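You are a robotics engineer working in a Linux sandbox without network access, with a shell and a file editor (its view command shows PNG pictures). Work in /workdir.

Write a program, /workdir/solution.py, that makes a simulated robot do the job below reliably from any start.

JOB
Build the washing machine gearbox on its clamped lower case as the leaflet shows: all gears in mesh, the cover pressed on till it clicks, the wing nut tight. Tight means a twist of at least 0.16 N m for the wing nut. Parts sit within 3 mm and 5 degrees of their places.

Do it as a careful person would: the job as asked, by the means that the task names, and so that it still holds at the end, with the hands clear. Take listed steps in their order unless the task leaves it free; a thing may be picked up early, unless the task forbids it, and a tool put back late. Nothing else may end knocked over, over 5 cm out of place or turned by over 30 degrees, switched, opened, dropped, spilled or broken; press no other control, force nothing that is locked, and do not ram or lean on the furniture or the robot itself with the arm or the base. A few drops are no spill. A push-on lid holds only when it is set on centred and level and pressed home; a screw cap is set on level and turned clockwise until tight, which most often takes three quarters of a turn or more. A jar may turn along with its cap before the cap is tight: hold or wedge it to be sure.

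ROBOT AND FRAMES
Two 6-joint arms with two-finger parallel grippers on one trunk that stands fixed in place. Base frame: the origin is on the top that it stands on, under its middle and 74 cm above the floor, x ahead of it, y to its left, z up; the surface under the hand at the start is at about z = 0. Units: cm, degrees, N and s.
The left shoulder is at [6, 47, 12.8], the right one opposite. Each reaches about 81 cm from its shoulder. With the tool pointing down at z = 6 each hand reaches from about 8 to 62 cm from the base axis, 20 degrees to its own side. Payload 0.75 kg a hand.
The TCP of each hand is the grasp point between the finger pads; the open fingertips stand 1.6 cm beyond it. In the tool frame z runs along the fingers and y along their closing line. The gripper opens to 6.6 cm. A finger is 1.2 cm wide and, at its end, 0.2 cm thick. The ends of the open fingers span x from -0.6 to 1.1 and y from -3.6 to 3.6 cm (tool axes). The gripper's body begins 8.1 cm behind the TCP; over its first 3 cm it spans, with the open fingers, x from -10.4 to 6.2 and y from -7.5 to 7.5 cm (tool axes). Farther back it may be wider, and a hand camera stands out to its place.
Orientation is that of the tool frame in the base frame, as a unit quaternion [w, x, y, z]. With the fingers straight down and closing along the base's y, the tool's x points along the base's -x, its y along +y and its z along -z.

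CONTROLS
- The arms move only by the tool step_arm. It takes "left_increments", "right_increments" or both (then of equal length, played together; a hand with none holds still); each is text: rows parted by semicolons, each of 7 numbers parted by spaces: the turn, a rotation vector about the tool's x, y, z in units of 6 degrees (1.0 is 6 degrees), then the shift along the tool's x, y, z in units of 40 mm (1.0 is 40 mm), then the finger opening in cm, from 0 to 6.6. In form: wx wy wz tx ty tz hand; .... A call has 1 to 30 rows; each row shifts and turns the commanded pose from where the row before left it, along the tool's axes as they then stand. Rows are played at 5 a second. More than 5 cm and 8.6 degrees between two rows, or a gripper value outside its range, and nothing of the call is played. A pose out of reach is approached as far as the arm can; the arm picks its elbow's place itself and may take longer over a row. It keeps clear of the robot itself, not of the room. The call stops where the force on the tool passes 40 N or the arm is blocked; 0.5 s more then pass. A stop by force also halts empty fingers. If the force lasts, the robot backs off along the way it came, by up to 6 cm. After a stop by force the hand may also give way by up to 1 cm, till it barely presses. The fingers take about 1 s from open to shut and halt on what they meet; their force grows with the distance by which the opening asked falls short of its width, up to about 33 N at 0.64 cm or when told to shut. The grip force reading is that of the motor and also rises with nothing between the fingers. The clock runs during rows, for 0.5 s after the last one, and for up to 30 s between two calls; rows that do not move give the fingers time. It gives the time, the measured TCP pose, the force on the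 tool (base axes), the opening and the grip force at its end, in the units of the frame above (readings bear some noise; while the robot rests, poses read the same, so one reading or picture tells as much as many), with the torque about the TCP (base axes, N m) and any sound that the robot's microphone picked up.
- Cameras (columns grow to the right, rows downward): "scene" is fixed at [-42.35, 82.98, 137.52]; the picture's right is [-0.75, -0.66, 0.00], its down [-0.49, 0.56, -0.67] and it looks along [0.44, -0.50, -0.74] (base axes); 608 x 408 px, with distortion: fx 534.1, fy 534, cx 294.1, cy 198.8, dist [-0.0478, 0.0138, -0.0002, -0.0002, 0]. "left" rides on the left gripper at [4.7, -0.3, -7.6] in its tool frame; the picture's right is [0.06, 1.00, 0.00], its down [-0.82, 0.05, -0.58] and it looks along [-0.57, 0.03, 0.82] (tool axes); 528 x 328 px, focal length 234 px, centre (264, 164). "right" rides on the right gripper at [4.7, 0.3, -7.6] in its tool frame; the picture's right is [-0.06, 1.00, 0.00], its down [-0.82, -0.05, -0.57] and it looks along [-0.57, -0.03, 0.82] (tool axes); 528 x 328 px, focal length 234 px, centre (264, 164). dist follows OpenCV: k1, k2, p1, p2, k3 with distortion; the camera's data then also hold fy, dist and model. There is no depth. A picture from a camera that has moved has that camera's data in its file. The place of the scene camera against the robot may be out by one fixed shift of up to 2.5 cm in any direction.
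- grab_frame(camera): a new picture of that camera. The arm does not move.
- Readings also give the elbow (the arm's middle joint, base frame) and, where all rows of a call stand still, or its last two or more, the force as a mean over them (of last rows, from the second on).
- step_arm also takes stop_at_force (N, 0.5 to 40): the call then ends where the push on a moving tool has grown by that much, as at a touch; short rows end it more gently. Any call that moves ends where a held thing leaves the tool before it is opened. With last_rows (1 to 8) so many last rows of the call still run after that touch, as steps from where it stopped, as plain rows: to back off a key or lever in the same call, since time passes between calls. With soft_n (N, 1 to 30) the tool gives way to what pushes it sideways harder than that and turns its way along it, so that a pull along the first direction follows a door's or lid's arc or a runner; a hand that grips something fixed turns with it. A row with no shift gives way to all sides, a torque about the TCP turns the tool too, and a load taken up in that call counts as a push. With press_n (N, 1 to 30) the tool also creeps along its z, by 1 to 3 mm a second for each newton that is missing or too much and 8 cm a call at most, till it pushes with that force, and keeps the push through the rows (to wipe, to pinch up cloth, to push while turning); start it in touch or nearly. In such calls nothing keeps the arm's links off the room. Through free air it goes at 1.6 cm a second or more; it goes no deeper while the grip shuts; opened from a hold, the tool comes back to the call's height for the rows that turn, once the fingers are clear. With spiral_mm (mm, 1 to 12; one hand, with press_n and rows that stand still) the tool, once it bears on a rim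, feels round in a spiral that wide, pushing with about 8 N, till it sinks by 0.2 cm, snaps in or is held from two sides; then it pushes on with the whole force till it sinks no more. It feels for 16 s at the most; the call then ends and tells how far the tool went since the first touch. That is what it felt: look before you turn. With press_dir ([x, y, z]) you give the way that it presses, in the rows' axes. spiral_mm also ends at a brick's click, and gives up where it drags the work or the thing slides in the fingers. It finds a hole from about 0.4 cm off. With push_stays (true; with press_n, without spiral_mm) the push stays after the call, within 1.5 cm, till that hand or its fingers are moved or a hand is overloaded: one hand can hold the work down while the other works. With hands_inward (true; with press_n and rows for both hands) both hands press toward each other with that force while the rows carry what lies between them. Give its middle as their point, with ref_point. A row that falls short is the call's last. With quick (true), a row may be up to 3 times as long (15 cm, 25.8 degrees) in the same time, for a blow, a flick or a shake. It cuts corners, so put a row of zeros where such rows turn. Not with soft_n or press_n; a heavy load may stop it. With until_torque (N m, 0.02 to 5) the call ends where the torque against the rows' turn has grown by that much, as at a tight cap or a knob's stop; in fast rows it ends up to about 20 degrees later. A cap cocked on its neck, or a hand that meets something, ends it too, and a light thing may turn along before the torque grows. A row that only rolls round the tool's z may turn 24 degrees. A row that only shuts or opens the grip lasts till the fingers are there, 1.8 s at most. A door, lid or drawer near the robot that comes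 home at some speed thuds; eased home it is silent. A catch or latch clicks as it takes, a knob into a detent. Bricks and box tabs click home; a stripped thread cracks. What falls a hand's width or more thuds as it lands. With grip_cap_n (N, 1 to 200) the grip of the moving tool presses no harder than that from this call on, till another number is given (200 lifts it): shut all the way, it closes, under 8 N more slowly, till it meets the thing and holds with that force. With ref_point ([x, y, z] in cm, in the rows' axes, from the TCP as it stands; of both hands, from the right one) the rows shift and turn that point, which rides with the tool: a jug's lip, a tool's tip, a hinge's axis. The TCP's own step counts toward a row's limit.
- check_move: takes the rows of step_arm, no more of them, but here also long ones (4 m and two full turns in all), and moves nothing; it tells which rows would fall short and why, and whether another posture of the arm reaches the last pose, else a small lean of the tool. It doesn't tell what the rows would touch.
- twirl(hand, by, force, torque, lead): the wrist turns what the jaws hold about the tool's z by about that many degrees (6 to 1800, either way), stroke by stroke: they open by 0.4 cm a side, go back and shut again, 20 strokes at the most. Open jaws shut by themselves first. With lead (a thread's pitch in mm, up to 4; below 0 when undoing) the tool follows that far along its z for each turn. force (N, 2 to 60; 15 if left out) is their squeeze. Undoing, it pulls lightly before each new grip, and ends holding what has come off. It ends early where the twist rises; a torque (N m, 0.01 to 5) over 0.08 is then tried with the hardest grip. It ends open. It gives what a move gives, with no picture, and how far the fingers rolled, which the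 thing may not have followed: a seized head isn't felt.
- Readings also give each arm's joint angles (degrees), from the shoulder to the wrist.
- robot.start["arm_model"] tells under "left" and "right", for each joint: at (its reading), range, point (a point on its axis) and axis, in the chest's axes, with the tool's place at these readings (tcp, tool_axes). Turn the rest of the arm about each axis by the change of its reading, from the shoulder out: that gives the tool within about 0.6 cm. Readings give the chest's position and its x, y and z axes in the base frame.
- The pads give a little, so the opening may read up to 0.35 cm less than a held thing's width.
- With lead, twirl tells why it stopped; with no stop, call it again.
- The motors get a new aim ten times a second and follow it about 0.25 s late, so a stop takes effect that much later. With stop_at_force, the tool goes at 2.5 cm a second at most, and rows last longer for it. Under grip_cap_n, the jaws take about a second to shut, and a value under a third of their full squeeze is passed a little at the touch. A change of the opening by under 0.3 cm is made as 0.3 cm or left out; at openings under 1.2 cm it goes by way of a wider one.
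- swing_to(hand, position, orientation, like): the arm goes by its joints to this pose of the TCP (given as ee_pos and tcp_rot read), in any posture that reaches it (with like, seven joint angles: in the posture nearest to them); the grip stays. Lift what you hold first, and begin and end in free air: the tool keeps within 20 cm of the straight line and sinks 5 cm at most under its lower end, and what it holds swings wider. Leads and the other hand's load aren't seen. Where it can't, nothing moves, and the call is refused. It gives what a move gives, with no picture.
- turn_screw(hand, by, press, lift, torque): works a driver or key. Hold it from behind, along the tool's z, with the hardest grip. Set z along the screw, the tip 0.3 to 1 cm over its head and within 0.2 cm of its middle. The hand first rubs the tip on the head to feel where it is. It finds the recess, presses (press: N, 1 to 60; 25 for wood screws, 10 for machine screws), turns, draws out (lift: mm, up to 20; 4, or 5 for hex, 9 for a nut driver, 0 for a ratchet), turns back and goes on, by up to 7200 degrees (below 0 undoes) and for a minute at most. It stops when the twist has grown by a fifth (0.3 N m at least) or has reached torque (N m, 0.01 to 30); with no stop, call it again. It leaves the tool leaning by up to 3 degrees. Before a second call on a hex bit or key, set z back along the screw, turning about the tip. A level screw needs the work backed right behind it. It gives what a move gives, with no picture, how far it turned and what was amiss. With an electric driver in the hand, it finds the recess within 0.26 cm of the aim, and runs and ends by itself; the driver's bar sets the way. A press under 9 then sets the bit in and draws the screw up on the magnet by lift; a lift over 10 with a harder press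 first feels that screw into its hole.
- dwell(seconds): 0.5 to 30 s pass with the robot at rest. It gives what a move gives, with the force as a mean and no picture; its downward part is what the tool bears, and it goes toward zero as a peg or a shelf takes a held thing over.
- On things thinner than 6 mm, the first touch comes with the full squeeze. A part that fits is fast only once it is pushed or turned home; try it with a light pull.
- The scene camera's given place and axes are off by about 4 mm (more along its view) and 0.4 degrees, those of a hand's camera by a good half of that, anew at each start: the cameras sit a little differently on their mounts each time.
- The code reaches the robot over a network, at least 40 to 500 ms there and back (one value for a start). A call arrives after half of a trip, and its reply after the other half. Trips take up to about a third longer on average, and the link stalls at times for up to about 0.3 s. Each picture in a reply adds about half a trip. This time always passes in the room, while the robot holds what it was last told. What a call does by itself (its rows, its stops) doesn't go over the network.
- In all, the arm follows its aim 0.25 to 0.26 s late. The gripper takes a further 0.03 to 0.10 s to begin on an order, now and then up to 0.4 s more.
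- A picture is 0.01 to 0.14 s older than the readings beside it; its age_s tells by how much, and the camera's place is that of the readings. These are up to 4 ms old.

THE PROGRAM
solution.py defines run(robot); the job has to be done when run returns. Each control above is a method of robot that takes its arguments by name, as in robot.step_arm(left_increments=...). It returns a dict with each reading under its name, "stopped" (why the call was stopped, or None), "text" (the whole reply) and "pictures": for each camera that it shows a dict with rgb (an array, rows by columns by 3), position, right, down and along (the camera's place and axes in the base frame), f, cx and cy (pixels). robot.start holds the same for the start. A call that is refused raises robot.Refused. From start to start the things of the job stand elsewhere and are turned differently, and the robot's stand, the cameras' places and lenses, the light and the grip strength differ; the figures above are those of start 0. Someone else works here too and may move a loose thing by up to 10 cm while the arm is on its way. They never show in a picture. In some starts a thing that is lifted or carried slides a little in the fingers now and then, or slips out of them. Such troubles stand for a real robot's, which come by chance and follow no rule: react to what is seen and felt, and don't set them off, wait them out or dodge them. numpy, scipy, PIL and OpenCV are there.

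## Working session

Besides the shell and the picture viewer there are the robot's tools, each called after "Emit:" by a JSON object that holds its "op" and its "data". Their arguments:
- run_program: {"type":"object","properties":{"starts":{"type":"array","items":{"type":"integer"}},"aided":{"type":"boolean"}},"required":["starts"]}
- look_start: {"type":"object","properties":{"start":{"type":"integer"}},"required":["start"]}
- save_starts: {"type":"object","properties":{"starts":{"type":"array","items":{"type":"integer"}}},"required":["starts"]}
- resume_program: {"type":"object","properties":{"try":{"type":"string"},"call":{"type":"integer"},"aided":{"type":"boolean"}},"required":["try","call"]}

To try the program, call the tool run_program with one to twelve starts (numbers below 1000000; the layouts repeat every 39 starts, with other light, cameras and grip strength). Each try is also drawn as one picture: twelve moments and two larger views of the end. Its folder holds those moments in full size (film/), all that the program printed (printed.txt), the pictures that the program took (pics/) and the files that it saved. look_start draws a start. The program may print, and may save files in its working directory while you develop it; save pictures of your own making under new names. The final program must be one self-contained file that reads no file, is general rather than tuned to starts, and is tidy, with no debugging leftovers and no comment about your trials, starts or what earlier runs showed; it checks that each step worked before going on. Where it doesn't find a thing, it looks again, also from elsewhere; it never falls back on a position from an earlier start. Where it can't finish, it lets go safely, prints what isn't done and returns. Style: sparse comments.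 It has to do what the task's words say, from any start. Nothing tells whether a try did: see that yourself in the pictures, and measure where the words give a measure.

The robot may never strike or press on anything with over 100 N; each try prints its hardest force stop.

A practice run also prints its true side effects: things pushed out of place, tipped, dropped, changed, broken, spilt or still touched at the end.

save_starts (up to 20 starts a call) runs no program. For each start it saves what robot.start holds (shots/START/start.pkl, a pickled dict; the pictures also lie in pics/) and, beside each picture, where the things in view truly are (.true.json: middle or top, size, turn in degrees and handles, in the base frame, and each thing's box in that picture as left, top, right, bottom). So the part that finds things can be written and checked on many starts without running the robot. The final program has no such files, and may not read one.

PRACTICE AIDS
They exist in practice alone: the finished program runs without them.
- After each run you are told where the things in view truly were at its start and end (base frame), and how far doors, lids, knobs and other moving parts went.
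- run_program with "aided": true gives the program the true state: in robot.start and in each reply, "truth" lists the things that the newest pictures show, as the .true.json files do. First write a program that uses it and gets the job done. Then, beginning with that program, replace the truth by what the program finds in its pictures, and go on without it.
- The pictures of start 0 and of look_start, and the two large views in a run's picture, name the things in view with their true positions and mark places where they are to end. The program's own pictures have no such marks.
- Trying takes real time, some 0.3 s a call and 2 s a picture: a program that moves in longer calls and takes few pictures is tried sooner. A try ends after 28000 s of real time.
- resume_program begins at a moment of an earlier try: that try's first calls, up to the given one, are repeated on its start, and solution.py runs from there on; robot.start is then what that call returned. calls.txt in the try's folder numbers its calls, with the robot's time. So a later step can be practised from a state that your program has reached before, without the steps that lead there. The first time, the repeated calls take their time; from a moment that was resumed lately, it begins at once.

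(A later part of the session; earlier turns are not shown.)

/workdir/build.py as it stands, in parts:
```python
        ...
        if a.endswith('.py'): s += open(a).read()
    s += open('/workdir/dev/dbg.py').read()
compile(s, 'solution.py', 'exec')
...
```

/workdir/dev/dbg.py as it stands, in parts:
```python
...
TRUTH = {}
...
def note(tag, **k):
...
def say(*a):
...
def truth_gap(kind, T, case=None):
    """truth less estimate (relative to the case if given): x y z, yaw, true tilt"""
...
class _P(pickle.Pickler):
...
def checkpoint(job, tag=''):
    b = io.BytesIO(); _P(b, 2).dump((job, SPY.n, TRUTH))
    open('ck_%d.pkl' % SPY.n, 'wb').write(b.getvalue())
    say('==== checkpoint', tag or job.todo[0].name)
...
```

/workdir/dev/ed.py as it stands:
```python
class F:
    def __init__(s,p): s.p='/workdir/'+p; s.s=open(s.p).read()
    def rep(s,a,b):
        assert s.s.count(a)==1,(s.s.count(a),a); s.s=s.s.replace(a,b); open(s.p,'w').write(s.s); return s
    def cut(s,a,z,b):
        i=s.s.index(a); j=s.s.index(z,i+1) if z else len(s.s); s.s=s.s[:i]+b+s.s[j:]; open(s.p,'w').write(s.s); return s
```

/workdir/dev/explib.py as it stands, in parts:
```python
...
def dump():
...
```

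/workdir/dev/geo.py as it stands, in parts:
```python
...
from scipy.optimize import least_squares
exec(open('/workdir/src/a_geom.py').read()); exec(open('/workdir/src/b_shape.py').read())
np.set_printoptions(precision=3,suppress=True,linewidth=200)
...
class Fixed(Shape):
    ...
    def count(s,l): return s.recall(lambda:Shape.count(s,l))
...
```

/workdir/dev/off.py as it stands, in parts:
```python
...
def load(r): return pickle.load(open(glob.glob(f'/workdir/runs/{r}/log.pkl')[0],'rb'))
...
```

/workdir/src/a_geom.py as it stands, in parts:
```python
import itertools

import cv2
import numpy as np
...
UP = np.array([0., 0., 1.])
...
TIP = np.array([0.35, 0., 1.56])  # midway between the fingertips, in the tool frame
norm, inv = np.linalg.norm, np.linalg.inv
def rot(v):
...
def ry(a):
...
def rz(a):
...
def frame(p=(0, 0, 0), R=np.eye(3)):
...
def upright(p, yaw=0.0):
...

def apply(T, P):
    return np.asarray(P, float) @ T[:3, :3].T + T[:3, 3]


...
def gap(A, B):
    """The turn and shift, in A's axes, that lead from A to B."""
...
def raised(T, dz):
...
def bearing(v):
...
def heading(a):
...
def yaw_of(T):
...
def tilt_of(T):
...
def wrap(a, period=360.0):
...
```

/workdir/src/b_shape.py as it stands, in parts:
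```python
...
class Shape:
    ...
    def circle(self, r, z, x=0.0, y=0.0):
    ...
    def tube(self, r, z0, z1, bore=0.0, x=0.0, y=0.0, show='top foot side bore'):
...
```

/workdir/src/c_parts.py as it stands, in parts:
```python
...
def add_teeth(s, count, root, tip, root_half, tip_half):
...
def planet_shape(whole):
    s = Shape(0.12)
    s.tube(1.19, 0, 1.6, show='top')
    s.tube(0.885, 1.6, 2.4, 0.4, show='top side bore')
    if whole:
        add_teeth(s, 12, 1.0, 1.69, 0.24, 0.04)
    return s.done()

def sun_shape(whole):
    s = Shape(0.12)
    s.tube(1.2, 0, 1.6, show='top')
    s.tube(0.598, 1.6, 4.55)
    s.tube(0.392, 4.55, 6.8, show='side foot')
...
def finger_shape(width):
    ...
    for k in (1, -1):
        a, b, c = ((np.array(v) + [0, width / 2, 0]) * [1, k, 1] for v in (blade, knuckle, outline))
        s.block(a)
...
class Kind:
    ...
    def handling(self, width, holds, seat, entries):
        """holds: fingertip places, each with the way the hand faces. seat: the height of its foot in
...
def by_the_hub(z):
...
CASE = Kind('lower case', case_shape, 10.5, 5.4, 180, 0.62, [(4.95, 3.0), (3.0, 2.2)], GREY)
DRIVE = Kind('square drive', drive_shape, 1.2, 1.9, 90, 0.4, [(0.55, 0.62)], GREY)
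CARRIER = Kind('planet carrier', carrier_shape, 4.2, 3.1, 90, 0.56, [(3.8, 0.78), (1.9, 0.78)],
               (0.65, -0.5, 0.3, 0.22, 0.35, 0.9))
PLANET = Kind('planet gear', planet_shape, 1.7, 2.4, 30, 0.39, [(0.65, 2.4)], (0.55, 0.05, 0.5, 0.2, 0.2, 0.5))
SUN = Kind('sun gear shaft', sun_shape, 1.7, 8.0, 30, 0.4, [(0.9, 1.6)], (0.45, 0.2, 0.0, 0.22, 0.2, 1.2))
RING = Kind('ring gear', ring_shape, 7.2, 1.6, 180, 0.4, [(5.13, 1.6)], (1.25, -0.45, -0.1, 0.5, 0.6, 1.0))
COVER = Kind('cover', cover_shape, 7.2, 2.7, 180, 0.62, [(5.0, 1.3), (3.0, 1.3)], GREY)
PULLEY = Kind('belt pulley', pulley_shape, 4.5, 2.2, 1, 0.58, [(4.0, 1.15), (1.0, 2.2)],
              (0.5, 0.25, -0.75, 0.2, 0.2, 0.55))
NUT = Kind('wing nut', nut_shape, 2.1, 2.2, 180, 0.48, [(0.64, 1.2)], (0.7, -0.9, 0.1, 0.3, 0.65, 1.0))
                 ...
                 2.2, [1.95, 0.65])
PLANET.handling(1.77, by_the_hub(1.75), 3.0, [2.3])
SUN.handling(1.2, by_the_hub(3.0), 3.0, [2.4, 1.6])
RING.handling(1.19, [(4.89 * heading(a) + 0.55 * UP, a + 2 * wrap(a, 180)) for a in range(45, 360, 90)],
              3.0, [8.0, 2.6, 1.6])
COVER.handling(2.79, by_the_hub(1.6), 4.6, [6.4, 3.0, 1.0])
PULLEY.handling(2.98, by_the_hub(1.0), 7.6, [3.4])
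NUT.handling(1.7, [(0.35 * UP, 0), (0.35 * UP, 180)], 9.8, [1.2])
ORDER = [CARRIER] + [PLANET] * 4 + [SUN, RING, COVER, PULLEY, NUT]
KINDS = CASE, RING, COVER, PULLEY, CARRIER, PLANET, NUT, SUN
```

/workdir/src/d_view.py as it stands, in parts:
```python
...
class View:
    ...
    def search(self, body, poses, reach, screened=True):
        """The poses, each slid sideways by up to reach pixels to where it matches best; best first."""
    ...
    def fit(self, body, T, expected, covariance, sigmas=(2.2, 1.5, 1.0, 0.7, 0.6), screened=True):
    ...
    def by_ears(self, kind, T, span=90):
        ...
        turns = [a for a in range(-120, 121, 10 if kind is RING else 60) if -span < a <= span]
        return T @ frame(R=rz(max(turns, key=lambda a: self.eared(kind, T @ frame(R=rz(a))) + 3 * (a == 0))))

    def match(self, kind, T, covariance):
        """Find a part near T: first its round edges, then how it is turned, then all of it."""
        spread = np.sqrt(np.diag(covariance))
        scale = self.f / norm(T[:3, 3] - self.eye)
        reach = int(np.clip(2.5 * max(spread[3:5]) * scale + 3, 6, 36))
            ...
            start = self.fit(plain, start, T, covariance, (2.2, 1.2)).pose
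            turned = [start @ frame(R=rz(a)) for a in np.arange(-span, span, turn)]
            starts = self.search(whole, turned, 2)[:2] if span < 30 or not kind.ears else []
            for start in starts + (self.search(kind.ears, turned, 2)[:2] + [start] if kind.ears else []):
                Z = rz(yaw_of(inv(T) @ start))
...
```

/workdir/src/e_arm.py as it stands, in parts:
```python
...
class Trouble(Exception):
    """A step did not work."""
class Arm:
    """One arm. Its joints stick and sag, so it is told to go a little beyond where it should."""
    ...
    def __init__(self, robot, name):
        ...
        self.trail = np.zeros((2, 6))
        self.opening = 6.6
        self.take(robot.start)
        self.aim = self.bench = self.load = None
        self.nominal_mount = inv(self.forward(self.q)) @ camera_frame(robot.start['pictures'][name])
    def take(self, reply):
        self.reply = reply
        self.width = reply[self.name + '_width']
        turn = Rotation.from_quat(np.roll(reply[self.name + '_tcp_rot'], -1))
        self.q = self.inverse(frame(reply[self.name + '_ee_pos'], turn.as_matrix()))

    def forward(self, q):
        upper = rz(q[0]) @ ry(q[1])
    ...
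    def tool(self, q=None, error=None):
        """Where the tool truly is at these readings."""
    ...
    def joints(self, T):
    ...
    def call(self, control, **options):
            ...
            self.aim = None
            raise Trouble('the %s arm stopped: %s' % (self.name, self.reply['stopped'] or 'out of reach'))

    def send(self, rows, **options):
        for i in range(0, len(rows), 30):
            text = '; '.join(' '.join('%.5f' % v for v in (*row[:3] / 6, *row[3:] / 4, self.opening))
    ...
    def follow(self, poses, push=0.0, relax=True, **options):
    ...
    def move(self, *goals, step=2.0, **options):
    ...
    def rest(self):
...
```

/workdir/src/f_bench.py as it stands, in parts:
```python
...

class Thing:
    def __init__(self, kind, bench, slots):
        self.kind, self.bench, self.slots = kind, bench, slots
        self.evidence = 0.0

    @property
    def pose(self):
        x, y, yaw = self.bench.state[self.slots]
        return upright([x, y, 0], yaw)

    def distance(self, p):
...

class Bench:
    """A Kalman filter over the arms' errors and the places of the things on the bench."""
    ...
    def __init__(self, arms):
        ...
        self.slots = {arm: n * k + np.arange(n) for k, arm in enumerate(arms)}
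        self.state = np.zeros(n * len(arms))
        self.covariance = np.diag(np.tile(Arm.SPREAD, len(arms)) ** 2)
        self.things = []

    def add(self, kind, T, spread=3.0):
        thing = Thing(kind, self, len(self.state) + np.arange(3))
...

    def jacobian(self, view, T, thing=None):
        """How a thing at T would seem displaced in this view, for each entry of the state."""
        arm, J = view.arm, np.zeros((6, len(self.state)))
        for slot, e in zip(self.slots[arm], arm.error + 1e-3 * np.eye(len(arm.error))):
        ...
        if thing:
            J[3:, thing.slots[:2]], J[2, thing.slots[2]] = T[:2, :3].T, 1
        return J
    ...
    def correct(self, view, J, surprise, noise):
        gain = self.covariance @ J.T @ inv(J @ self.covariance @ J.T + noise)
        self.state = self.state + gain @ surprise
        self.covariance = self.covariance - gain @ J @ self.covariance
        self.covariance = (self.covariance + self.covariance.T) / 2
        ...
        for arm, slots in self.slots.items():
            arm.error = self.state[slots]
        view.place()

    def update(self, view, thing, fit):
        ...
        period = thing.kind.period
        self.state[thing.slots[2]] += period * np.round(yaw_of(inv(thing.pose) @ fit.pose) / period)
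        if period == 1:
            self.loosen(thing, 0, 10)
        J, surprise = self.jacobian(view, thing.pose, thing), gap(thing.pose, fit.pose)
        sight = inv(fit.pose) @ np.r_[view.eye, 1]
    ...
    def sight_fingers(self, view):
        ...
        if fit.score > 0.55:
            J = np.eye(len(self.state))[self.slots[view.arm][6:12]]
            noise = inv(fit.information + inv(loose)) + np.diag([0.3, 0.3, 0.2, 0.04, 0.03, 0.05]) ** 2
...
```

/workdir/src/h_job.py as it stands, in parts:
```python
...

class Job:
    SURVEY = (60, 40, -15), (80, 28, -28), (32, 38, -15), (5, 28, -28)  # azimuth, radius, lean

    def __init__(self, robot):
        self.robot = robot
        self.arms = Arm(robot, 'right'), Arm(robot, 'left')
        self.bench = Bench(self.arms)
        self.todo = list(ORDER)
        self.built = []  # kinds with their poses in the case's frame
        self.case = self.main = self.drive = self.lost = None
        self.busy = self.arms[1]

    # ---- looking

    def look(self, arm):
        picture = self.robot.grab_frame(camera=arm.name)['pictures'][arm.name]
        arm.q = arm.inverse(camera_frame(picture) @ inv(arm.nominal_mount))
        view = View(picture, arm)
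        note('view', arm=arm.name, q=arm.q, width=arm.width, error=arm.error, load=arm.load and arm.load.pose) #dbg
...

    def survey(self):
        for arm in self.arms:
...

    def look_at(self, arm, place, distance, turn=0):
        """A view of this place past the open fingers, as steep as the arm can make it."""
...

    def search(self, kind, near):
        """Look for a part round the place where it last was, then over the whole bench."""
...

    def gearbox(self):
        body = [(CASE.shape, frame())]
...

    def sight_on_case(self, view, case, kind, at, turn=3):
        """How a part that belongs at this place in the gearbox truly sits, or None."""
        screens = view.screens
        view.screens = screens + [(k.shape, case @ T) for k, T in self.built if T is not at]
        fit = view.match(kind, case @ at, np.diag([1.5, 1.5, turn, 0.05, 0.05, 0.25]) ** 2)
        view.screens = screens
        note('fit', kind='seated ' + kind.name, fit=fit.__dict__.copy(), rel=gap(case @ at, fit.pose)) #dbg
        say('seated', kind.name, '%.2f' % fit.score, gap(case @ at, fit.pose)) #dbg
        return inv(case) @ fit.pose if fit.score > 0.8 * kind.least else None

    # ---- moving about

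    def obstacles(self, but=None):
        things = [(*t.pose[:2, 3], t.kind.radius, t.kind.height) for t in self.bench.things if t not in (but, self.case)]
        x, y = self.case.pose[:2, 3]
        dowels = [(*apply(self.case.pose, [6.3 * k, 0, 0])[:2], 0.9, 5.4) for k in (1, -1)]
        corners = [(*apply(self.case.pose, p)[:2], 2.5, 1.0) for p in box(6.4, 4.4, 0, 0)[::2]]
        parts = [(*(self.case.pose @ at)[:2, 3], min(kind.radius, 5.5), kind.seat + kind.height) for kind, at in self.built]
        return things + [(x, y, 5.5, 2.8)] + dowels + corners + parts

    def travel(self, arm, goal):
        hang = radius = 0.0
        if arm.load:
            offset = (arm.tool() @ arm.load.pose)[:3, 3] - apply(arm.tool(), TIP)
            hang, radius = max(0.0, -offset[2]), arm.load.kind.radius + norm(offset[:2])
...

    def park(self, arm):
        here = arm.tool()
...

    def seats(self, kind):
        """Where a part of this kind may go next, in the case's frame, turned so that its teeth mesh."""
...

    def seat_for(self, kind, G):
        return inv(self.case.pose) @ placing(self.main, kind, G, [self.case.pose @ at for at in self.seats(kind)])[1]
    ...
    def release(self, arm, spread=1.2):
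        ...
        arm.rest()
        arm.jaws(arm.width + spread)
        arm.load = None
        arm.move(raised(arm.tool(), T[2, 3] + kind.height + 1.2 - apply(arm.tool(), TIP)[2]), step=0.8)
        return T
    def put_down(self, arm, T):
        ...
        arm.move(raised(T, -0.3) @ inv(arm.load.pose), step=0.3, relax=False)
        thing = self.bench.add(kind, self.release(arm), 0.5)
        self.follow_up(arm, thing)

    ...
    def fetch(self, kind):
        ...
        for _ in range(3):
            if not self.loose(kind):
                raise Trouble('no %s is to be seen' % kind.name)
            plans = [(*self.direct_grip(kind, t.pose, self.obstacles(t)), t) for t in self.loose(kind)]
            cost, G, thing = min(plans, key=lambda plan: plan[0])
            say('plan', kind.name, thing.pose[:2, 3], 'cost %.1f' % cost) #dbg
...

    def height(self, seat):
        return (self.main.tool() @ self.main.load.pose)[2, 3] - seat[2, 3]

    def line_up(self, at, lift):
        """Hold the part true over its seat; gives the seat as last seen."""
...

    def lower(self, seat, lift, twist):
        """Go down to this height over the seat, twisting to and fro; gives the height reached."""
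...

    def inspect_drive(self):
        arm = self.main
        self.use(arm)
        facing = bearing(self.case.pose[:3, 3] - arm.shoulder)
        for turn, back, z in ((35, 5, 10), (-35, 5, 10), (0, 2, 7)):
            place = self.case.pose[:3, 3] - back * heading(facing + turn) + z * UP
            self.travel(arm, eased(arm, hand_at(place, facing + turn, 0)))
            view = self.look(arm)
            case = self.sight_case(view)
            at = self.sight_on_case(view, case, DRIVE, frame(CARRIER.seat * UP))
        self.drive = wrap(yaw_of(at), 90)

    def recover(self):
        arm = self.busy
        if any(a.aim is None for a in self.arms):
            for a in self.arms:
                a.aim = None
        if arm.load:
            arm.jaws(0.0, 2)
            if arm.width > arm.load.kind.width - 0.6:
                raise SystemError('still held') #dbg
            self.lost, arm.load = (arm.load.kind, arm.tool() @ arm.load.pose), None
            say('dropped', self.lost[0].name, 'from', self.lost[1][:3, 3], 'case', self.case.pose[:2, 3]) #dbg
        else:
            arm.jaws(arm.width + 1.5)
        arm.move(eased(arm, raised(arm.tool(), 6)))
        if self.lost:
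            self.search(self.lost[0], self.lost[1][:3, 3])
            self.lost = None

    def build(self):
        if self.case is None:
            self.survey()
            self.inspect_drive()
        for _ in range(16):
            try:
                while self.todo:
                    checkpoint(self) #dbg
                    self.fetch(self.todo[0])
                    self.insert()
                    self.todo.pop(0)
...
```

```bash
cd /workdir && cp -r src src_014 && python3 - <<'E'
import sys; sys.path.insert(0,'dev')
from ed import F
f=F('src/c_parts.py')
f.rep("""    s.tube(1.19, 0, 1.6, show='top')
    s.tube(0.885, 1.6, 2.4, 0.4, show='top side bore')
    if whole:
        add_teeth(s, 12, 1.0, 1.69, 0.24, 0.04)""","""    s.tube(1.22, 0, 1.6, show='top')
    s.tube(0.9, 1.6, 2.4, 0.42, show='top side bore')
    s.circle(0.42, 0)
    if whole:
        add_teeth(s, 12, 1.0, 1.71, 0.24, 0.04)""")
f.rep("""    s.tube(1.2, 0, 1.6, show='top')
    s.tube(0.598, 1.6, 4.55)""","""    s.tube(1.22, 0, 1.6, show='top')
    s.tube(0.6, 1.6, 4.55)""")
f.rep("[0, width / 2, 0]) * [1, k, 1]","[0, width / 2, 0.26]) * [1, k, 1]")
f.rep("COVER.handling(2.79, by_the_hub(1.6), 4.6, [6.4, 3.0, 1.0])","COVER.handling(2.79, [(1.6 * UP, 22.5 + a) for a in range(0, 360, 45)], 4.6, [6.4, 3.0, 1.0])")
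f.rep("PLANET.handling(1.77, by_the_hub(1.75)","PLANET.handling(1.77, by_the_hub(1.82)")

f=F('src/f_bench.py')
f.cut("class Thing:","class Bench:",'''class Thing:
    def __init__(self, kind, pose, slots, fallen):
        self.kind, self.pose, self.slots, self.fallen = kind, pose, slots, fallen
        self.evidence = 0.0

    def distance(self, p):
        return norm(self.pose[:2, 3] - p[:2])


''')
f.cut("    def add(self","    def jacobian",'''    def add(self, kind, T, spread=3.0, fallen=False):
        """A thing stands upright on the bench unless it has fallen."""
        pose = T if fallen else upright([*T[:2, 3], 0], yaw_of(T))
        thing = Thing(kind, pose, len(self.covariance) + np.arange(6), fallen)
        self.covariance = np.pad(self.covariance, (0, 6))
        self.loosen(thing, spread, 10)
        self.things.append(thing)
        return thing

    def loosen(self, thing, shift, turn):
        free = np.array([thing.fallen, thing.fallen, 1, 1, 1, thing.fallen])
        self.covariance[thing.slots, thing.slots] += free * np.repeat([turn, shift], 3) ** 2

''')
f.rep("        self.state = np.zeros(n * len(arms))\n","")
f.rep("np.zeros((6, len(self.state)))","np.zeros((6, len(self.covariance)))")
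f.rep("J[3:, thing.slots[:2]], J[2, thing.slots[2]] = T[:2, :3].T, 1","J[:, thing.slots] = np.kron(np.eye(2), T[:3, :3].T)")
f.rep("        self.state = self.state + gain @ surprise\n","        change = gain @ surprise\n")
f.rep("""            arm.error = self.state[slots]
""","""            arm.error = arm.error + change[slots]
        for thing in self.things:
            turn, shift = change[thing.slots].reshape(2, 3)
            thing.pose = frame(thing.pose[:3, 3] + shift, rot(turn) @ thing.pose[:3, :3])
""")
f.rep("""        self.state[thing.slots[2]] += period * np.round(yaw_of(inv(thing.pose) @ fit.pose) / period)
        if period == 1:
            self.loosen(thing, 0, 10)
""","""        thing.pose = thing.pose @ turned(period * np.round(yaw_of(inv(thing.pose) @ fit.pose) / period))
""")
f.rep("np.eye(len(self.state))","np.eye(len(self.covariance))")
f=F('src/a_geom.py')
f.rep('''def apply(T, P):''','''def turned(yaw):
    return frame(R=rz(yaw))


def about(p, R):
    return frame(p - R @ p, R)


def apply(T, P):''')
f=F('src/d_view.py')
f.rep("turned = [start","spun = [start").rep("self.search(whole, turned, 2)","self.search(whole, spun, 2)").rep("self.search(kind.ears, turned, 2)","self.search(kind.ears, spun, 2)")
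f.rep("        spread = np.sqrt(np.diag(covariance))\n","        spread = np.sqrt(np.r_[np.diag(covariance)[:3], np.diag(T[:3, :3] @ covariance[3:, 3:] @ T[:3, :3].T)])\n")
import re,glob
for p in ('d_view','e_arm','f_bench','h_job'):
    s=open(f'src/{p}.py').read()
    out='';i=0
    while True:
        j=s.find('frame(R=rz(',i)
        if j<0: out+=s[i:]; break
        k=j+len('frame(R=rz('); d=1; m=k
        while d: d+={'(':1,')':-1}.get(s[m],0); m+=1
        assert s[m]==')'
        out+=s[i:j]+'turned('+s[k:m]; i=m+1
    open(f'src/{p}.py','w').write(out)
E
grep -n "turned" src/*.py | cut -c1-170; python3 - <<'E'
import pickle
D=pickle.load(open('/workdir/tmp/moves014.pkl','rb'))
for e in D[8]:
    if e['tag']=='call' and 'snap' in e['reply']['text']: print({k:v for k,v in e['reply'].items() if not k.startswith(('left','chest','text'))})
for s in (1,2,4,11):
  C=[e for e in D[s] if e['tag']=='call']
  for i,e in enumerate(C):
    if 'left the tool' in e['reply']['text']: print(s,[(c['reply'][e['arm']+'_width'],c['reply'][e['arm']+'_grip_force']) for c in C[i-1:i+2]])
E
```

```text
src/a_geom.py:46:def turned(yaw):
src/d_view.py:135:        """Teeth and ribs repeat; only the ears tell how a ring or a cover is turned."""
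src/d_view.py:137:        return T @ turned(max(turns, key=lambda a: self.eared(kind, T @ frame(R=rz(a))) + 3 * (a == 0)))
src/d_view.py:140:        """Find a part near T: first its round edges, then how it is turned, then all of it."""
src/d_view.py:152:            spun = [start @ turned(a) for a in np.arange(-span, span, turn)]
src/e_arm.py:183:        self.aim = self.aim @ turned(by)
src/f_bench.py:69:        thing.pose = thing.pose @ turned(period * np.round(yaw_of(inv(thing.pose) @ fit.pose) / period))
src/f_bench.py:98:        off = gap(T, fit.pose @ turned(-yaw_of(inv(T) @ fit.pose)))
src/h_job.py:185:        """Where a part of this kind may go next, in the case's frame, turned so that its teeth mesh."""
src/h_job.py:247:            return raised(thing.pose @ turned(turn) @ G, lift)
src/h_job.py:399:            at = min((at, at @ turned(180)), key=lambda T: abs(wrap(arm.joints(case @ T @ G)[5] + 90)))
src/h_job.py:403:            stroke = [case @ at @ turned(-a) @ G for a in np.arange(4, turn, 8 if k < 9 else 4)]
src/h_job.py:410:                    arm.follow([case @ at @ turned(-a0 - 3 * j + d) @ G for d in (1.5, 0)], relax=False)
{'stopped': None, 't': 625.1, 'right_ee_pos': [34.2, -11.38, 7.79], 'right_tcp_rot': [-0.082, -0.584, 0.806, -0.04], 'right_contact_force': [-7.1, -7.7, 24.4], 'right_mean force': [-6.49, -6.39, 22.26], 'right_wrist_torque': [0.01, -0.25, -0.28], 'right_width': 2.6, 'right_grip_force': 32.8, 'right_joint angles': [52.4, 30.1, 0.0, 76.1, -1.8, 84.1, -19.2], 'right_elbow': [18.28, -30.99, 35.78], "right joints allow a turn about the tool's z of": [190.0, -150.0], 'heard': 'snap'}
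1 [(1.1, 31.8), (0.0, 25.3), (0.0, 25.2)]
2 [(1.54, 33.0), (0.0, 26.2), (0.0, 25.9)]
2 [(1.08, 32.8), (0.0, 25.1), (0.0, 26.2)]
4 [(1.57, 32.9), (0.0, 25.7), (0.0, 25.5)]
11 [(1.68, 28.7), (0.0, 20.6), (0.0, 20.8)]
```

```bash
cd /workdir && python3 - <<'E'
import sys; sys.path.insert(0,'dev')
from ed import F
F('src/d_view.py').rep("T @ frame(R=rz(a))) + 3","T @ turned(a)) + 3")
f=F('src/e_arm.py')
f.rep("        self.opening = 6.6\n","        self.opening = 6.6\n        self.heard = []\n")
f.rep("""        self.reply = reply
""","""        self.reply = reply
        self.listen(reply)
""")
f.rep("    def forward(self, q):","""    def listen(self, reply):
        self.heard += re.findall('[a-z]+', str(reply.get('heard') or ''))

    def forward(self, q):""")
f.rep("""self.reply['stopped'] or 'out of reach'))
""","""self.reply['stopped'] or 'out of reach'))
        if self.load and self.width < 0.4:
            raise Trouble('the %s has slipped out' % self.load.kind.name)
""")
F('src/a_geom.py').rep("import itertools\n","import itertools\nimport re\n")

f=F('src/h_job.py')
f.cut("class Job:","    # ---- looking",'''class Job:
    SURVEY = (60, 40, -15), (80, 28, -28), (32, 38, -15), (5, 28, -28)  # azimuth, radius, lean
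    FURTHER = (50, 28, -28), (20, 28, -15), (-10, 28, -15), (-30, 28, -28), (70, 36, -15), (45, 42, 0)
    SHIFTS = [frame(r * heading(a)) for r, turns in ((0, [0]), (0.12, range(0, 720, 144)), (0.25, range(0, 1080, 135)))
              for a in turns]
    TURNS = 0, 0.7, -0.7, 1.4, -1.4, 0.3, -0.3, 1, -1, 2.1, -2.1, 2.8, -2.8

    def __init__(self, robot):
        self.robot = robot
        self.arms = Arm(robot, 'right'), Arm(robot, 'left')
        self.bench = Bench(self.arms)
        self.todo = list(ORDER)
        self.built = []  # kinds with their poses in the case's frame
        self.case = self.main = self.drive = self.lost = self.before = None
        self.busy = self.arms[1]
        self.tight = False

''')
f.rep("""        picture = self.robot.grab_frame(camera=arm.name)['pictures'][arm.name]
""","""        reply = self.robot.grab_frame(camera=arm.name)
        arm.listen(reply)
        picture = reply['pictures'][arm.name]
""")
f.cut("    def survey(self):","    def look_at",'''    def sweep(self, arm, azimuth, radius, lean):
        self.use(arm)
        arm.opening = 6.6
        self.rise(arm, arm.pose(azimuth * arm.inward, radius, 22, (-lean, 0, 0)))
        view = self.look(arm)
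        self.bench.sight_fingers(view)
        self.scan(view)
        return view

    def scan(self, view):
        self.bench.scan(view, [kind for kind in KINDS if kind in self.todo or (kind is CASE and not self.case)])

    def survey(self):
        for arm, spot in itertools.product(self.arms, self.SURVEY):
            self.sweep(arm, *spot)
        for arm, spot in itertools.product(self.arms, self.FURTHER):
            if self.weed():
                say('survey misses', [k.name for k in self.weed()]) #dbg
                self.sweep(arm, *spot)
        if CASE in self.weed():
            raise Trouble('the lower case is nowhere to be seen')
        self.case = self.loose(CASE)[0]
        self.main = min(self.arms, key=lambda arm: self.case.distance(arm.shoulder))

''')
f.cut("    def search(self, kind, near):","    def gearbox",'''    def overview(self, turn=0):
        """A view of the whole gearbox, and the case's pose in it."""
        place = self.case.pose[:3, 3]
        view = self.look_at(self.main, place + 3 * heading(bearing(place - self.main.shoulder) + turn), 24, turn)
        return view, self.sight_case(view)

    def search(self):
        """Look for the lost part round the place where it last was, then over the whole bench."""
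        kind, near = self.lost[0], self.lost[1][:3, 3] * [1, 1, 0]
        if kind is self.todo[0] and self.case.distance(near) < 10:
            for turn in (0, 50):
                view, case = self.overview(turn)
                if any(self.accept(view, case, upright(place, self.phase(kind))) for place in self.places(kind)):
                    return
        arm = min(self.arms, key=lambda arm: norm((near - arm.shoulder)[:2]) - 15 * (arm is self.busy))
        missing = self.weed().count(kind)
        for offset, turn in ((0, 0), 0), ((8, 0), 40), ((0, 8), -40), ((-8, 0), 40), ((0, -8), -40):
            self.scan(self.look_at(arm, near + [*offset, 0], 26, turn))
            if self.weed().count(kind) < max(missing, 1):
                return
            say('not found', [(t['centre'], t['tilt']) for t in TRUTH['now'] or [] if kind.name in t['name']]) #dbg
        raise SystemError('lost') #dbg

''')
f.cut("    def sight_on_case","    # ---- moving about",'''    def sight_on_case(self, view, case, kind, at, turn=3):
        """The pose, in the case's frame, of a part that sits at about this place, or None."""
        screens = view.screens
        view.screens = screens + [(k.shape, case @ T) for k, T in self.built if T is not at]
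        fit = view.match(kind, case @ at, np.diag([1.5, 1.5, turn, 0.05, 0.05, 0.25]) ** 2)
        view.screens = screens
        off = gap(upright(at[:3, 3], yaw_of(inv(case) @ fit.pose)), inv(case) @ fit.pose)
        note('fit', kind='seated ' + kind.name, fit=fit.__dict__.copy(), rel=gap(case @ at, fit.pose)) #dbg
        say('seated', kind.name, '%.2f' % fit.score, gap(case @ at, fit.pose), truth_gap(kind, case @ at)) #dbg
        if fit.score > kind.least and norm(off[:2]) < 4 and norm(off[3:5]) < 0.3 and abs(off[5]) < 0.35:
            return inv(case) @ fit.pose
        return None

    def accept(self, view, case, at):
        """Count the next part as built if it shows at this seat."""
        kind = self.todo[0]
        keyed = kind in (CARRIER, RING, COVER)
        seen = self.sight_on_case(view, case, kind, at, 3 if keyed else 90)
        if seen is None or (keyed and abs(wrap(yaw_of(seen) - yaw_of(at), kind.period)) > 7):
            return False
        self.built.append((self.todo.pop(0), at if keyed else upright(at[:3, 3], yaw_of(seen))))
        return True

''')
f.cut("    def park(self, arm):","    def use",'''    def rise(self, arm, goal):
        here = arm.tool()
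        arm.move(eased(arm, raised(here, max(0, 16 - here[2, 3]))), goal, step=3.0)

    def park(self, arm):
        self.rise(arm, arm.pose(10 * arm.inward, 36, 24))

''')
f.cut("    def seats(self, kind):","    def seat_for",'''    def places(self, kind):
        """The free places for a part of this kind in the case's frame, the farthest first."""
        if kind is not PLANET:
            return [kind.seat * UP]
        pins = [3.01 * heading(self.drive + a) + kind.seat * UP for a in range(0, 360, 90)]
        free = [p for p in pins if all(norm(at[:2, 3] - p[:2]) > 1 for _, at in self.built)]
        return sorted(free, key=lambda p: -norm(apply(self.case.pose, p) - self.main.shoulder))

    def phase(self, kind):
        """How a part must be turned for all teeth to mesh."""
        return {CARRIER: self.drive, PLANET: 15 - 2 * self.drive, SUN: 4 * self.drive}.get(kind, 0)

    def seats(self, kind):
        turns = range(0, 360, 15 if kind in (PULLEY, NUT) else kind.period)
        return [upright(self.places(kind)[0], self.phase(kind) + a) for a in turns]

''')
f.rep("""        arm.jaws(arm.width + spread)
        arm.load = None
""","""        arm.jaws(arm.width + spread)
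        arm.load, self.lost = None, (kind, T)
""")
f.rep("""        thing = self.bench.add(kind, self.release(arm), 0.5)
""","""        thing, self.lost = self.bench.add(kind, self.release(arm), 0.5), None
""")
f.rep("""            if not self.loose(kind):
                raise""","""            if not self.loose(kind):
                self.survey()
            if not self.loose(kind):
                raise""")
f.cut("    def height(self, seat):","    def line_up",'''    def height(self, seat, point=(0, 0, 0)):
        return apply(inv(seat) @ self.main.tool() @ self.main.load.pose, point)[2]

''')
f.cut("    def lower(self","    def inspect_drive",'''    def lower(self, seat, lift, twist, point=(0, 0, 0), over=raised):
        """Bring this point of the part down to a height over the seat, twisting to and fro."""
        arm, start = self.main, self.height(seat, point)
        heights = np.r_[np.linspace(start, lift, int(max(start - lift, 0) / 0.15) + 4)[1:], [lift] * 4]
        turns = twist * np.sin(np.pi / 2 * np.arange(len(heights))[::-1])
        arm.follow([over(seat @ turned(a), z) @ inv(arm.load.pose) for z, a in zip(heights, turns)], relax=False)
        say('lower %.2f -> %.2f' % (lift, self.height(seat, point)), gap(seat, arm.tool() @ arm.load.pose)[:5], arm.reply[arm.name + '_contact_force']) #dbg

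    def enter(self, seat, entry, trials, twist, point=(0, 0, 0), over=raised):
        """Peck round the seat till this point of the part sinks past a height; gives the seat that was felt."""
        arm = self.main
        for trial in trials:
            tried = seat @ trial
            arm.settle(over(tried, entry + 0.3) @ inv(arm.load.pose), apply(arm.load.pose, point))
            self.lower(tried, entry - 0.6, twist, point, over)
            if arm.load.kind is RING:  # held by its wall, it tips in the fingers where it catches
                self.look(arm)
                say('  seen %.2f' % self.height(tried, point)) #dbg
            if self.height(tried, point) < entry - 0.3:
                return tried
            arm.move(over(tried, entry + 0.3) @ inv(arm.load.pose), step=0.3)
            self.look(arm)
        raise Trouble('the %s does not go in' % arm.load.kind.name)

    def dowel_ring(self, seat):
        """Tip the ring onto the nearer dowel, then swing its other ear onto the second."""
        near = min((6.3 * heading(a) for a in (0, 180)), key=lambda p: norm(apply(self.main.load.pose, p) - TIP))

        def slanted(T, low, high):
            return raised(T, low) @ about(near, ry(np.degrees((high - low) / (2 * near[0]))))

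        seat = self.enter(seat, 2.55, self.SHIFTS, 0, near, lambda T, z: slanted(T, z, z + 0.9))
        swings = [about(near, rz(a)) for a in self.TURNS]
        self.enter(seat, 2.55, swings, 0, -near, lambda T, z: slanted(T, 1.9, z))

    def insert(self):
        arm, kind = self.main, self.main.load.kind
        at = self.seat_for(kind, inv(arm.load.pose))
        twist = 8 / kind.radius
        self.travel(arm, raised(self.case.pose @ at, kind.entries[0] + 1.0) @ inv(arm.load.pose))
        seat = self.line_up(at, kind.entries[0] + 0.4)
        if kind is RING:
            for _ in range(2): #dbg
                arm.move(raised(seat, 3.4) @ inv(arm.load.pose), step=0.8) #dbg
                self.dowel_ring(self.line_up(at, 3.0)) #dbg
            arm.move(raised(seat, 3.4) @ inv(arm.load.pose), step=0.8)
            seat = self.line_up(at, 3.0)
            self.dowel_ring(seat)
        felt = seat
        for entry in kind.entries[kind in (RING, SUN):]:
            felt = self.enter(felt, entry, self.SHIFTS, twist)
        if kind is COVER:
            for _ in range(2): #dbg
                self.look(arm) #dbg
                self.enter(felt, 0.95, [turned(a) for a in self.TURNS], 0.5) #dbg
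                arm.move(raised(felt, 2.2) @ inv(arm.load.pose), step=0.8) #dbg
            self.look(arm)
            felt = self.enter(felt, 0.95, [turned(a) for a in self.TURNS], 0.5)
        if kind is NUT:
            z = self.height(felt) - 0.1
            arm.follow([felt @ upright(z * UP, -a) @ inv(arm.load.pose) for a in range(6, 140, 6)], relax=False)
        else:
            self.push_home(felt, twist)
        self.release(arm, 0.8)
        view = self.look(arm)
        if not self.accept(view, self.sight_case(view), at):
            raise Trouble('the %s does not show in its seat' % kind.name)
        self.lost = None

    def push_home(self, seat, twist):
        arm = self.main
        for trial in self.SHIFTS[:6]:
            self.lower(seat @ trial, -0.3, twist)
            if self.height(seat) < 0.3:
                return
            arm.move(raised(arm.tool(), 0.2), step=0.3)
        raise Trouble('the %s does not go home' % arm.load.kind.name)

    def clicked(self):
        sounds = [sound for sound in self.main.heard if sound in ('snap', 'click', 'pop')]
        return COVER not in self.todo and bool(sounds) and sounds[-1] != 'pop'

    def press_cover(self):
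        """Press with the fingertips on both sides of the hub, harder and harder, till it clicks."""
        arm = self.main
        self.use(arm)
        at = next(T for kind, T in self.built if kind is COVER)
        G = min((G for _, G in pickups(arm, COVER, self.case.pose @ at, [])[:8]),
                key=lambda G: norm(gap(arm.tool(), self.case.pose @ at @ G)[:3]) + 3 * (180 - tilt_of(G)))
        arm.opening = 4.0
        if norm(arm.miss(self.case.pose @ at @ G)[:2]) > 1:
            self.travel(arm, raised(self.case.pose @ at @ G, 2.5))
        goal = self.sight_case(self.look(arm)) @ at @ G
        arm.settle(goal)
        arm.follow([raised(goal, -z) for z in (0.2, 0.4, 0.5)], (0, 0, 2), relax=False)
        arm.jaws(0.0, 2)
        for push in (10, 17, 23, 28, 32, 36):
            arm.follow([raised(goal, -0.3)] * 4, push, relax=False)
            say('push', push, arm.miss(goal), arm.reply[arm.name + '_contact_force']) #dbg
            if self.clicked() or norm(arm.reply[arm.name + '_contact_force']) > 34:
                break
        arm.follow([raised(goal, -0.3)] * 3, (push / 2, 6, 3), relax=False)
        arm.jaws(4.0)
        arm.move(raised(goal, 2.5), step=0.8)
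        if not self.clicked():
            raise Trouble('the cover has not clicked')

    def twist(self):
        return abs(self.main.reply[self.main.name + '_wrist_torque'][2])

    def stroke(self, nut, G):
        """Drive the nut round by its wings as far as the wrist goes; True if it has come tight."""
        arm = self.main
        try:
            arm.follow([nut @ turned(-a) @ G for a in np.arange(4, 110 - arm.q[5], 6)], relax=False, until_torque=0.14)
            if self.twist() < 0.15:
                return False
        except Trouble:
            if 'torque' not in str(arm.reply['stopped']):
                raise
        a = yaw_of(inv(nut) @ arm.tool() @ inv(G))
        while self.twist() < 0.4 and arm.q[5] < 155:
            a -= 3
            arm.follow([nut @ turned(a + d) @ G for d in (1.5, 0)], relax=False)
            say(' step', self.twist(), 'q6 %.1f' % arm.q[5], arm.miss(nut @ G)) #dbg
        tight = self.twist() >= 0.4
        arm.follow([nut @ turned(a + d) @ G for d in (4, 8, 14, 20)], relax=False)
        arm.follow([raised(nut, -z) @ turned(a + 20) @ G for z in (0.2, 0.4, 0.6, 0.8)], relax=False)
        return tight

    def tighten(self):
        arm, G = self.main, hand_at(0.55 * UP, 0, 0)
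        self.use(arm)
        tight = False
        for _ in range(24):
            at = self.built[-1][1]
            arm.jaws(6.2)
            facing = upright((self.case.pose @ at)[:3, 3], yaw_of(arm.tool() @ inv(G)))
            if norm(arm.miss(facing @ G)) > 1:
                self.travel(arm, facing @ G)
            arm.settle(facing @ G, within=0.2)
            arm.roll(-110 - arm.q[5])
            view = self.look(arm)
            case = self.sight_case(view)
            seen = self.sight_on_case(view, case, NUT, at, 90)
            if seen is None:
                raise Trouble('the wing nut does not show on the shaft')
            at = upright(seen[2, 3] * UP, yaw_of(seen))
            self.built[-1] = NUT, at
            if tight and at[2, 3] < PULLEY.seat + PULLEY.height + 0.2:
                self.tight = True
                return
            at = min((at, at @ turned(180)), key=lambda T: abs(wrap(arm.joints(case @ T @ G)[5] + 75)))
            arm.settle(case @ at @ G, within=0.12)
            arm.jaws(2.4)
            tight = self.stroke(case @ at, G)
        raise Trouble('the wing nut does not come tight')

''')
f.cut("    def inspect_drive",None,'''    def inspect_drive(self):
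        arm = self.main
        self.use(arm)
        facing, turns = bearing(self.case.pose[:3, 3] - arm.shoulder), []
        for turn, back, z in ((35, 5, 10), (-35, 5, 10), (0, 2, 7)):
            place = self.case.pose[:3, 3] - back * heading(facing + turn) + z * UP
            self.travel(arm, eased(arm, hand_at(place, facing + turn, 0)))
            view = self.look(arm)
            seen = self.sight_on_case(view, self.sight_case(view), DRIVE, frame(CARRIER.seat * UP), 15)
            if seen is not None:
                turns.append(wrap(yaw_of(seen), 90))
        if not turns:
            raise Trouble('the square drive does not show in the case')
        self.drive = turns[-1] if abs(np.median(turns)) > 3 else 0.0

    # ---- the whole

    def recover(self):
        """Get the hand free after a trouble."""
        arm = self.busy
        if arm.load and arm.width < 0.4:
            self.lost, arm.load = (arm.load.kind, arm.tool() @ arm.load.pose), None
            say('dropped', self.lost[0].name, 'from', self.lost[1][:3, 3], 'case', self.case.pose[:2, 3]) #dbg
        if arm.load:
            raise SystemError('still held') #dbg
        arm.rest()
        arm.jaws(arm.width + 1.0 * (arm.width > 0.4))
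        arm.move(eased(arm, raised(arm.tool(), max(0, 12 - arm.tool()[2, 3]))))

    def step(self):
        if self.case is None:
            self.survey()
        elif self.drive is None:
            self.inspect_drive()
        elif self.lost:
            self.search()
            self.lost = None
        elif self.todo[:1] == [PULLEY] and not self.clicked():
            self.press_cover()
        elif self.todo:
            checkpoint(self) #dbg
            self.before = self.overview()[0]
            self.scan(self.before)
            self.fetch(self.todo[0])
            self.insert()
        else:
            checkpoint(self, 'tighten') #dbg
            self.tighten()

    def build(self):
        troubles, shaken = 0, False
        while not self.tight and troubles < 16:
            try:
                if shaken:
                    self.recover()
                shaken = False
                self.step()
            except Trouble as trouble:
                say('TROUBLE', trouble) #dbg
                troubles, shaken = troubles + 1, True
        self.park(self.busy)
        print('done' if self.tight and self.clicked() else 'NOT done', 'troubles', troubles)


def run(robot):
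    Job(robot).build()
''')
f=F('src/c_parts.py')
f.rep("3.0, [8.0, 2.6, 1.6])","3.0, [8.0, 1.6])").rep("4.6, [6.4, 3.0, 1.0])","4.6, [6.4, 3.0])").rep("9.8, [1.2])","10.55, [0.45])")
F('dev/dbg.py').rep("    b = io.BytesIO(); _P(b, 2).dump((job, SPY.n, TRUTH))\n","    b = io.BytesIO(); keep, job.before = job.before, None; _P(b, 2).dump((job, SPY.n, TRUTH)); job.before = keep\n")
E
python3 build.py
```

```text
1691 lines
```

Emit:
{"op": "run_program", "data": {"starts": [0,9,3,5], "aided": true}}

```text
start 0: the program ran to its end; ended at 1360 s after 650 calls; force stops 0; side effects: none; picture: runs/015_start0/film.png
truly, at the start (base frame, cm): planet carrier middle [31.4, 9.4, 1.6], turned -66.0 degrees; planet gear middle [29.1, 20.6, 1.2], turned -68.0 degrees; planet gear middle [30.4, -2.4, 1.2], turned -14.0 degrees; planet gear middle [14.5, 9.4, 1.2], turned 40.0 degrees; planet gear middle [27.4, -12.6, 1.2], turned 21.0 degrees; sun gear shaft middle [19.9, -0.1, 4.0], turned -171.0 degrees; ring gear middle [45.6, 26.4, 0.8], turned 55.0 degrees; belt pulley middle [27.4, -23.2, 1.1], turned -93.0 degrees; gearbox cover middle [40.1, -29.2, 1.4], turned -98.0 degrees; wing nut middle [18.8, -27.0, 1.1], turned -15.0 degrees; leaflet middle [62.6, -7.0, 13.3], turned -88.0 degrees; buzzer middle [42.7, 45.5, 1.8], turned -90.0 degrees; white relay middle [37.7, 46.7, 1.9], turned -90.0 degrees
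truly, at the end (base frame, cm): ring gear middle [38.7, -6.0, 3.8], turned 90.0 degrees; belt pulley middle [38.5, -6.1, 9.8], turned -122.0 degrees; gearbox cover middle [38.7, -6.0, 6.2], turned -105.0 degrees; wing nut middle [38.4, -6.1, 12.0], turned 57.0 degrees; buzzer middle [42.7, 45.5, 1.8], turned -90.0 degrees; white relay middle [37.7, 46.7, 1.9], turned -90.0 degrees; control card middle [42.7, 51.0, 2.5], turned -90.0 degrees; rectifier module middle [37.7, 53.0, 2.1], turned -90.0 degrees; ceramic fuse middle [32.7, 52.5, 2.1], turned -90.0 degrees; pink parts block middle [37.7, 52.5, 1.2], turned -90.0 degrees; black film capacitor middle [42.7, 58.0, 2.5], turned -90.0 degrees; blue can capacitor middle [37.7, 58.7, 2.4], turned -90.0 degrees; leaflet middle [62.6, -7.0, 13.3], turned -88.0 degrees
NOT done troubles 16
wall 1664 cpu 186 pics 151

start 9: the program ran to its end; ended at 1025 s after 472 calls; force stops 0; side effects: none; picture: runs/015_start9/film.png
truly, at the start (base frame, cm): planet carrier middle [28.1, -6.7, 1.6], turned -142.0 degrees; planet gear middle [26.9, -33.9, 1.2], turned -79.0 degrees; planet gear middle [19.1, -29.7, 1.2], turned 39.0 degrees; planet gear middle [26.1, 14.8, 1.2], turned -125.0 degrees; planet gear middle [17.5, -1.4, 1.2], turned 30.0 degrees; sun gear shaft middle [21.3, -20.3, 4.0], turned -161.0 degrees; ring gear middle [42.2, 18.0, 0.8], turned 165.0 degrees; belt pulley middle [30.6, -57.2, 1.1], turned 95.0 degrees; gearbox cover middle [36.8, -39.5, 1.4], turned -94.0 degrees; wing nut middle [9.3, -31.6, 1.1], turned 170.0 degrees; leaflet middle [57.7, -13.7, 13.3], turned -90.0 degrees; buzzer middle [37.7, 30.5, 1.8], turned -90.0 degrees; white relay middle [32.7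, 31.7, 1.9], turned -90.0 degrees; control card middle [37.7, 36.0, 2.5], turned -90.0 degrees; rectifier module middle [32.7, 38.0, 2.1], turned -90.0 degrees; pink parts block middle [32.7, 37.5, 1.2], turned -90.0 degrees
truly, at the end (base frame, cm): ring gear middle [33.7, -21.0, 3.8], turned 90.0 degrees; belt pulley middle [33.7, -21.0, 8.7], turned 165.0 degrees; gearbox cover middle [33.7, -21.0, 6.0], turned -90.0 degrees; wing nut middle [9.3, -31.6, 1.1], turned 170.0 degrees; control card middle [37.7, 36.0, 2.5], turned -90.0 degrees; rectifier module middle [32.7, 38.0, 2.1], turned -90.0 degrees; buzzer middle [37.7, 30.5, 1.8], turned -90.0 degrees; pink parts block middle [32.7, 37.5, 1.2], turned -90.0 degrees; white relay middle [32.7, 31.7, 1.9], turned -90.0 degrees; ceramic fuse middle [27.7, 37.5, 2.1], turned -90.0 degrees; leaflet middle [58.8, 63.0, 13.3], turned -90.0 degrees; leaflet middle [57.7, -13.7, 13.3], turned -90.0 degrees
NOT done troubles 16
wall 791 cpu 164 pics 142

start 3: the program ran to its end; ended at 1439 s after 696 calls; force stops 0; side effects: none; picture: runs/015_start3/film.png
truly, at the start (base frame, cm): planet carrier middle [17.2, -6.9, 1.6], turned 21.0 degrees; planet gear middle [7.4, -10.0, 1.2], turned 127.0 degrees; planet gear middle [27.7, -4.0, 1.2], turned -81.0 degrees; planet gear middle [23.7, 12.5, 1.2], turned 138.0 degrees; planet gear middle [37.0, -24.9, 1.2], turned -138.0 degrees; sun gear shaft middle [15.5, 15.1, 4.0], turned 112.0 degrees; ring gear middle [43.3, 12.5, 0.8], turned -21.0 degrees; belt pulley middle [12.1, -29.1, 1.1], turned -165.0 degrees; gearbox cover middle [32.0, -40.2, 1.4], turned 8.0 degrees; wing nut middle [16.9, -17.8, 1.1], turned 158.0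 degrees; buzzer middle [32.7, 30.5, 1.8], turned -90.0 degrees; leaflet middle [53.8, -21.0, 13.3], turned -90.0 degrees; white relay middle [27.7, 31.7, 1.9], turned -90.0 degrees; control card middle [32.7, 36.0, 2.5], turned -90.0 degrees; pink parts block middle [27.7, 37.5, 1.2], turned -90.0 degrees
truly, at the end (base frame, cm): planet carrier middle [28.7, -21.0, 3.8], turned -2.0 degrees; planet gear middle [28.9, -18.0, 4.2], turned -80.0 degrees; planet gear middle [25.7, -20.8, 4.2], turned 130.0 degrees; planet gear middle [31.7, -21.2, 4.2], turned -80.0 degrees; sun gear shaft middle [28.7, -21.0, 7.0], turned 71.0 degrees; ring gear middle [28.7, -21.0, 3.8], turned -90.0 degrees; belt pulley middle [28.7, -21.0, 8.7], turned 144.0 degrees; gearbox cover middle [28.7, -21.0, 6.0], turned 90.0 degrees; wing nut middle [28.7, -21.0, 10.9], turned 27.0 degrees; black film capacitor middle [32.7, 43.0, 2.5], turned -90.0 degrees; control card middle [32.7, 36.0, 2.5], turned -90.0 degrees; blue can capacitor middle [27.7, 43.7, 2.4], turned -90.0 degrees; buzzer middle [32.7, 30.5, 1.8], turned -90.0 degrees; rectifier module middle [27.7, 38.0, 2.1], turned -90.0 degrees; leaflet middle [53.8, -21.0, 13.3], turned -90.0 degrees; pink parts block middle [27.7, 37.5, 1.2], turned -90.0 degrees
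NOT done troubles 16
wall 1671 cpu 176 pics 145

start 5: the program ran to its end; ended at 1712 s after 758 calls; force stops 0; side effects: none; picture: runs/015_start5/film.png
truly, at the start (base frame, cm): planet carrier middle [42.2, 1.4, 1.6], turned 82.0 degrees; planet gear middle [31.7, 9.6, 1.2], turned 72.0 degrees; planet gear middle [39.0, 11.1, 1.2], turned -69.0 degrees; planet gear middle [29.3, -25.1, 1.2], turned 99.0 degrees; planet gear middle [11.7, -11.5, 1.2], turned -146.0 degrees; sun gear shaft middle [28.4, -0.8, 4.0], turned 111.0 degrees; ring gear middle [41.9, 23.2, 0.8], turned -4.0 degrees; belt pulley middle [25.8, -38.8, 1.1], turned -24.0 degrees; gearbox cover middle [45.8, -35.7, 1.4], turned -90.0 degrees; wing nut middle [47.7, -24.8, 1.1], turned -127.0 degrees; buzzer middle [42.7, 35.5, 1.8], turned -90.0 degrees; white relay middle [37.7, 36.7, 1.9], turned -90.0 degrees; leaflet middle [64.0, -22.8, 13.3], turned -91.0 degrees; control card middle [42.7, 41.0, 2.5], turned -90.0 degrees; pink parts block middle [37.7, 42.5, 1.2], turned -90.0 degrees
truly, at the end (base frame, cm): ring gear middle [38.7, -16.0, 3.8], turned -90.0 degrees; belt pulley middle [38.7, -16.0, 8.7], turned -42.0 degrees; gearbox cover middle [38.7, -16.0, 6.0], turned -90.0 degrees; wing nut middle [38.7, -16.0, 10.9], turned -160.0 degrees; control card middle [42.7, 41.0, 2.5], turned -90.0 degrees; rectifier module middle [37.7, 43.0, 2.1], turned -90.0 degrees; black film capacitor middle [42.7, 48.0, 2.5], turned -90.0 degrees; white relay middle [37.7, 36.7, 1.9], turned -90.0 degrees; buzzer middle [42.7, 35.5, 1.8], turned -90.0 degrees; blue can capacitor middle [37.7, 48.7, 2.4], turned -90.0 degrees; ceramic fuse middle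 [32.7, 42.5, 2.1], turned -90.0 degrees; pink parts block middle [37.7, 42.5, 1.2], turned -90.0 degrees; leaflet middle [64.0, -22.8, 13.3], turned -91.0 degrees; leaflet middle [63.8, 68.0, 13.3], turned -90.0 degrees
NOT done troubles 16
wall 1900 cpu 192 pics 164
```

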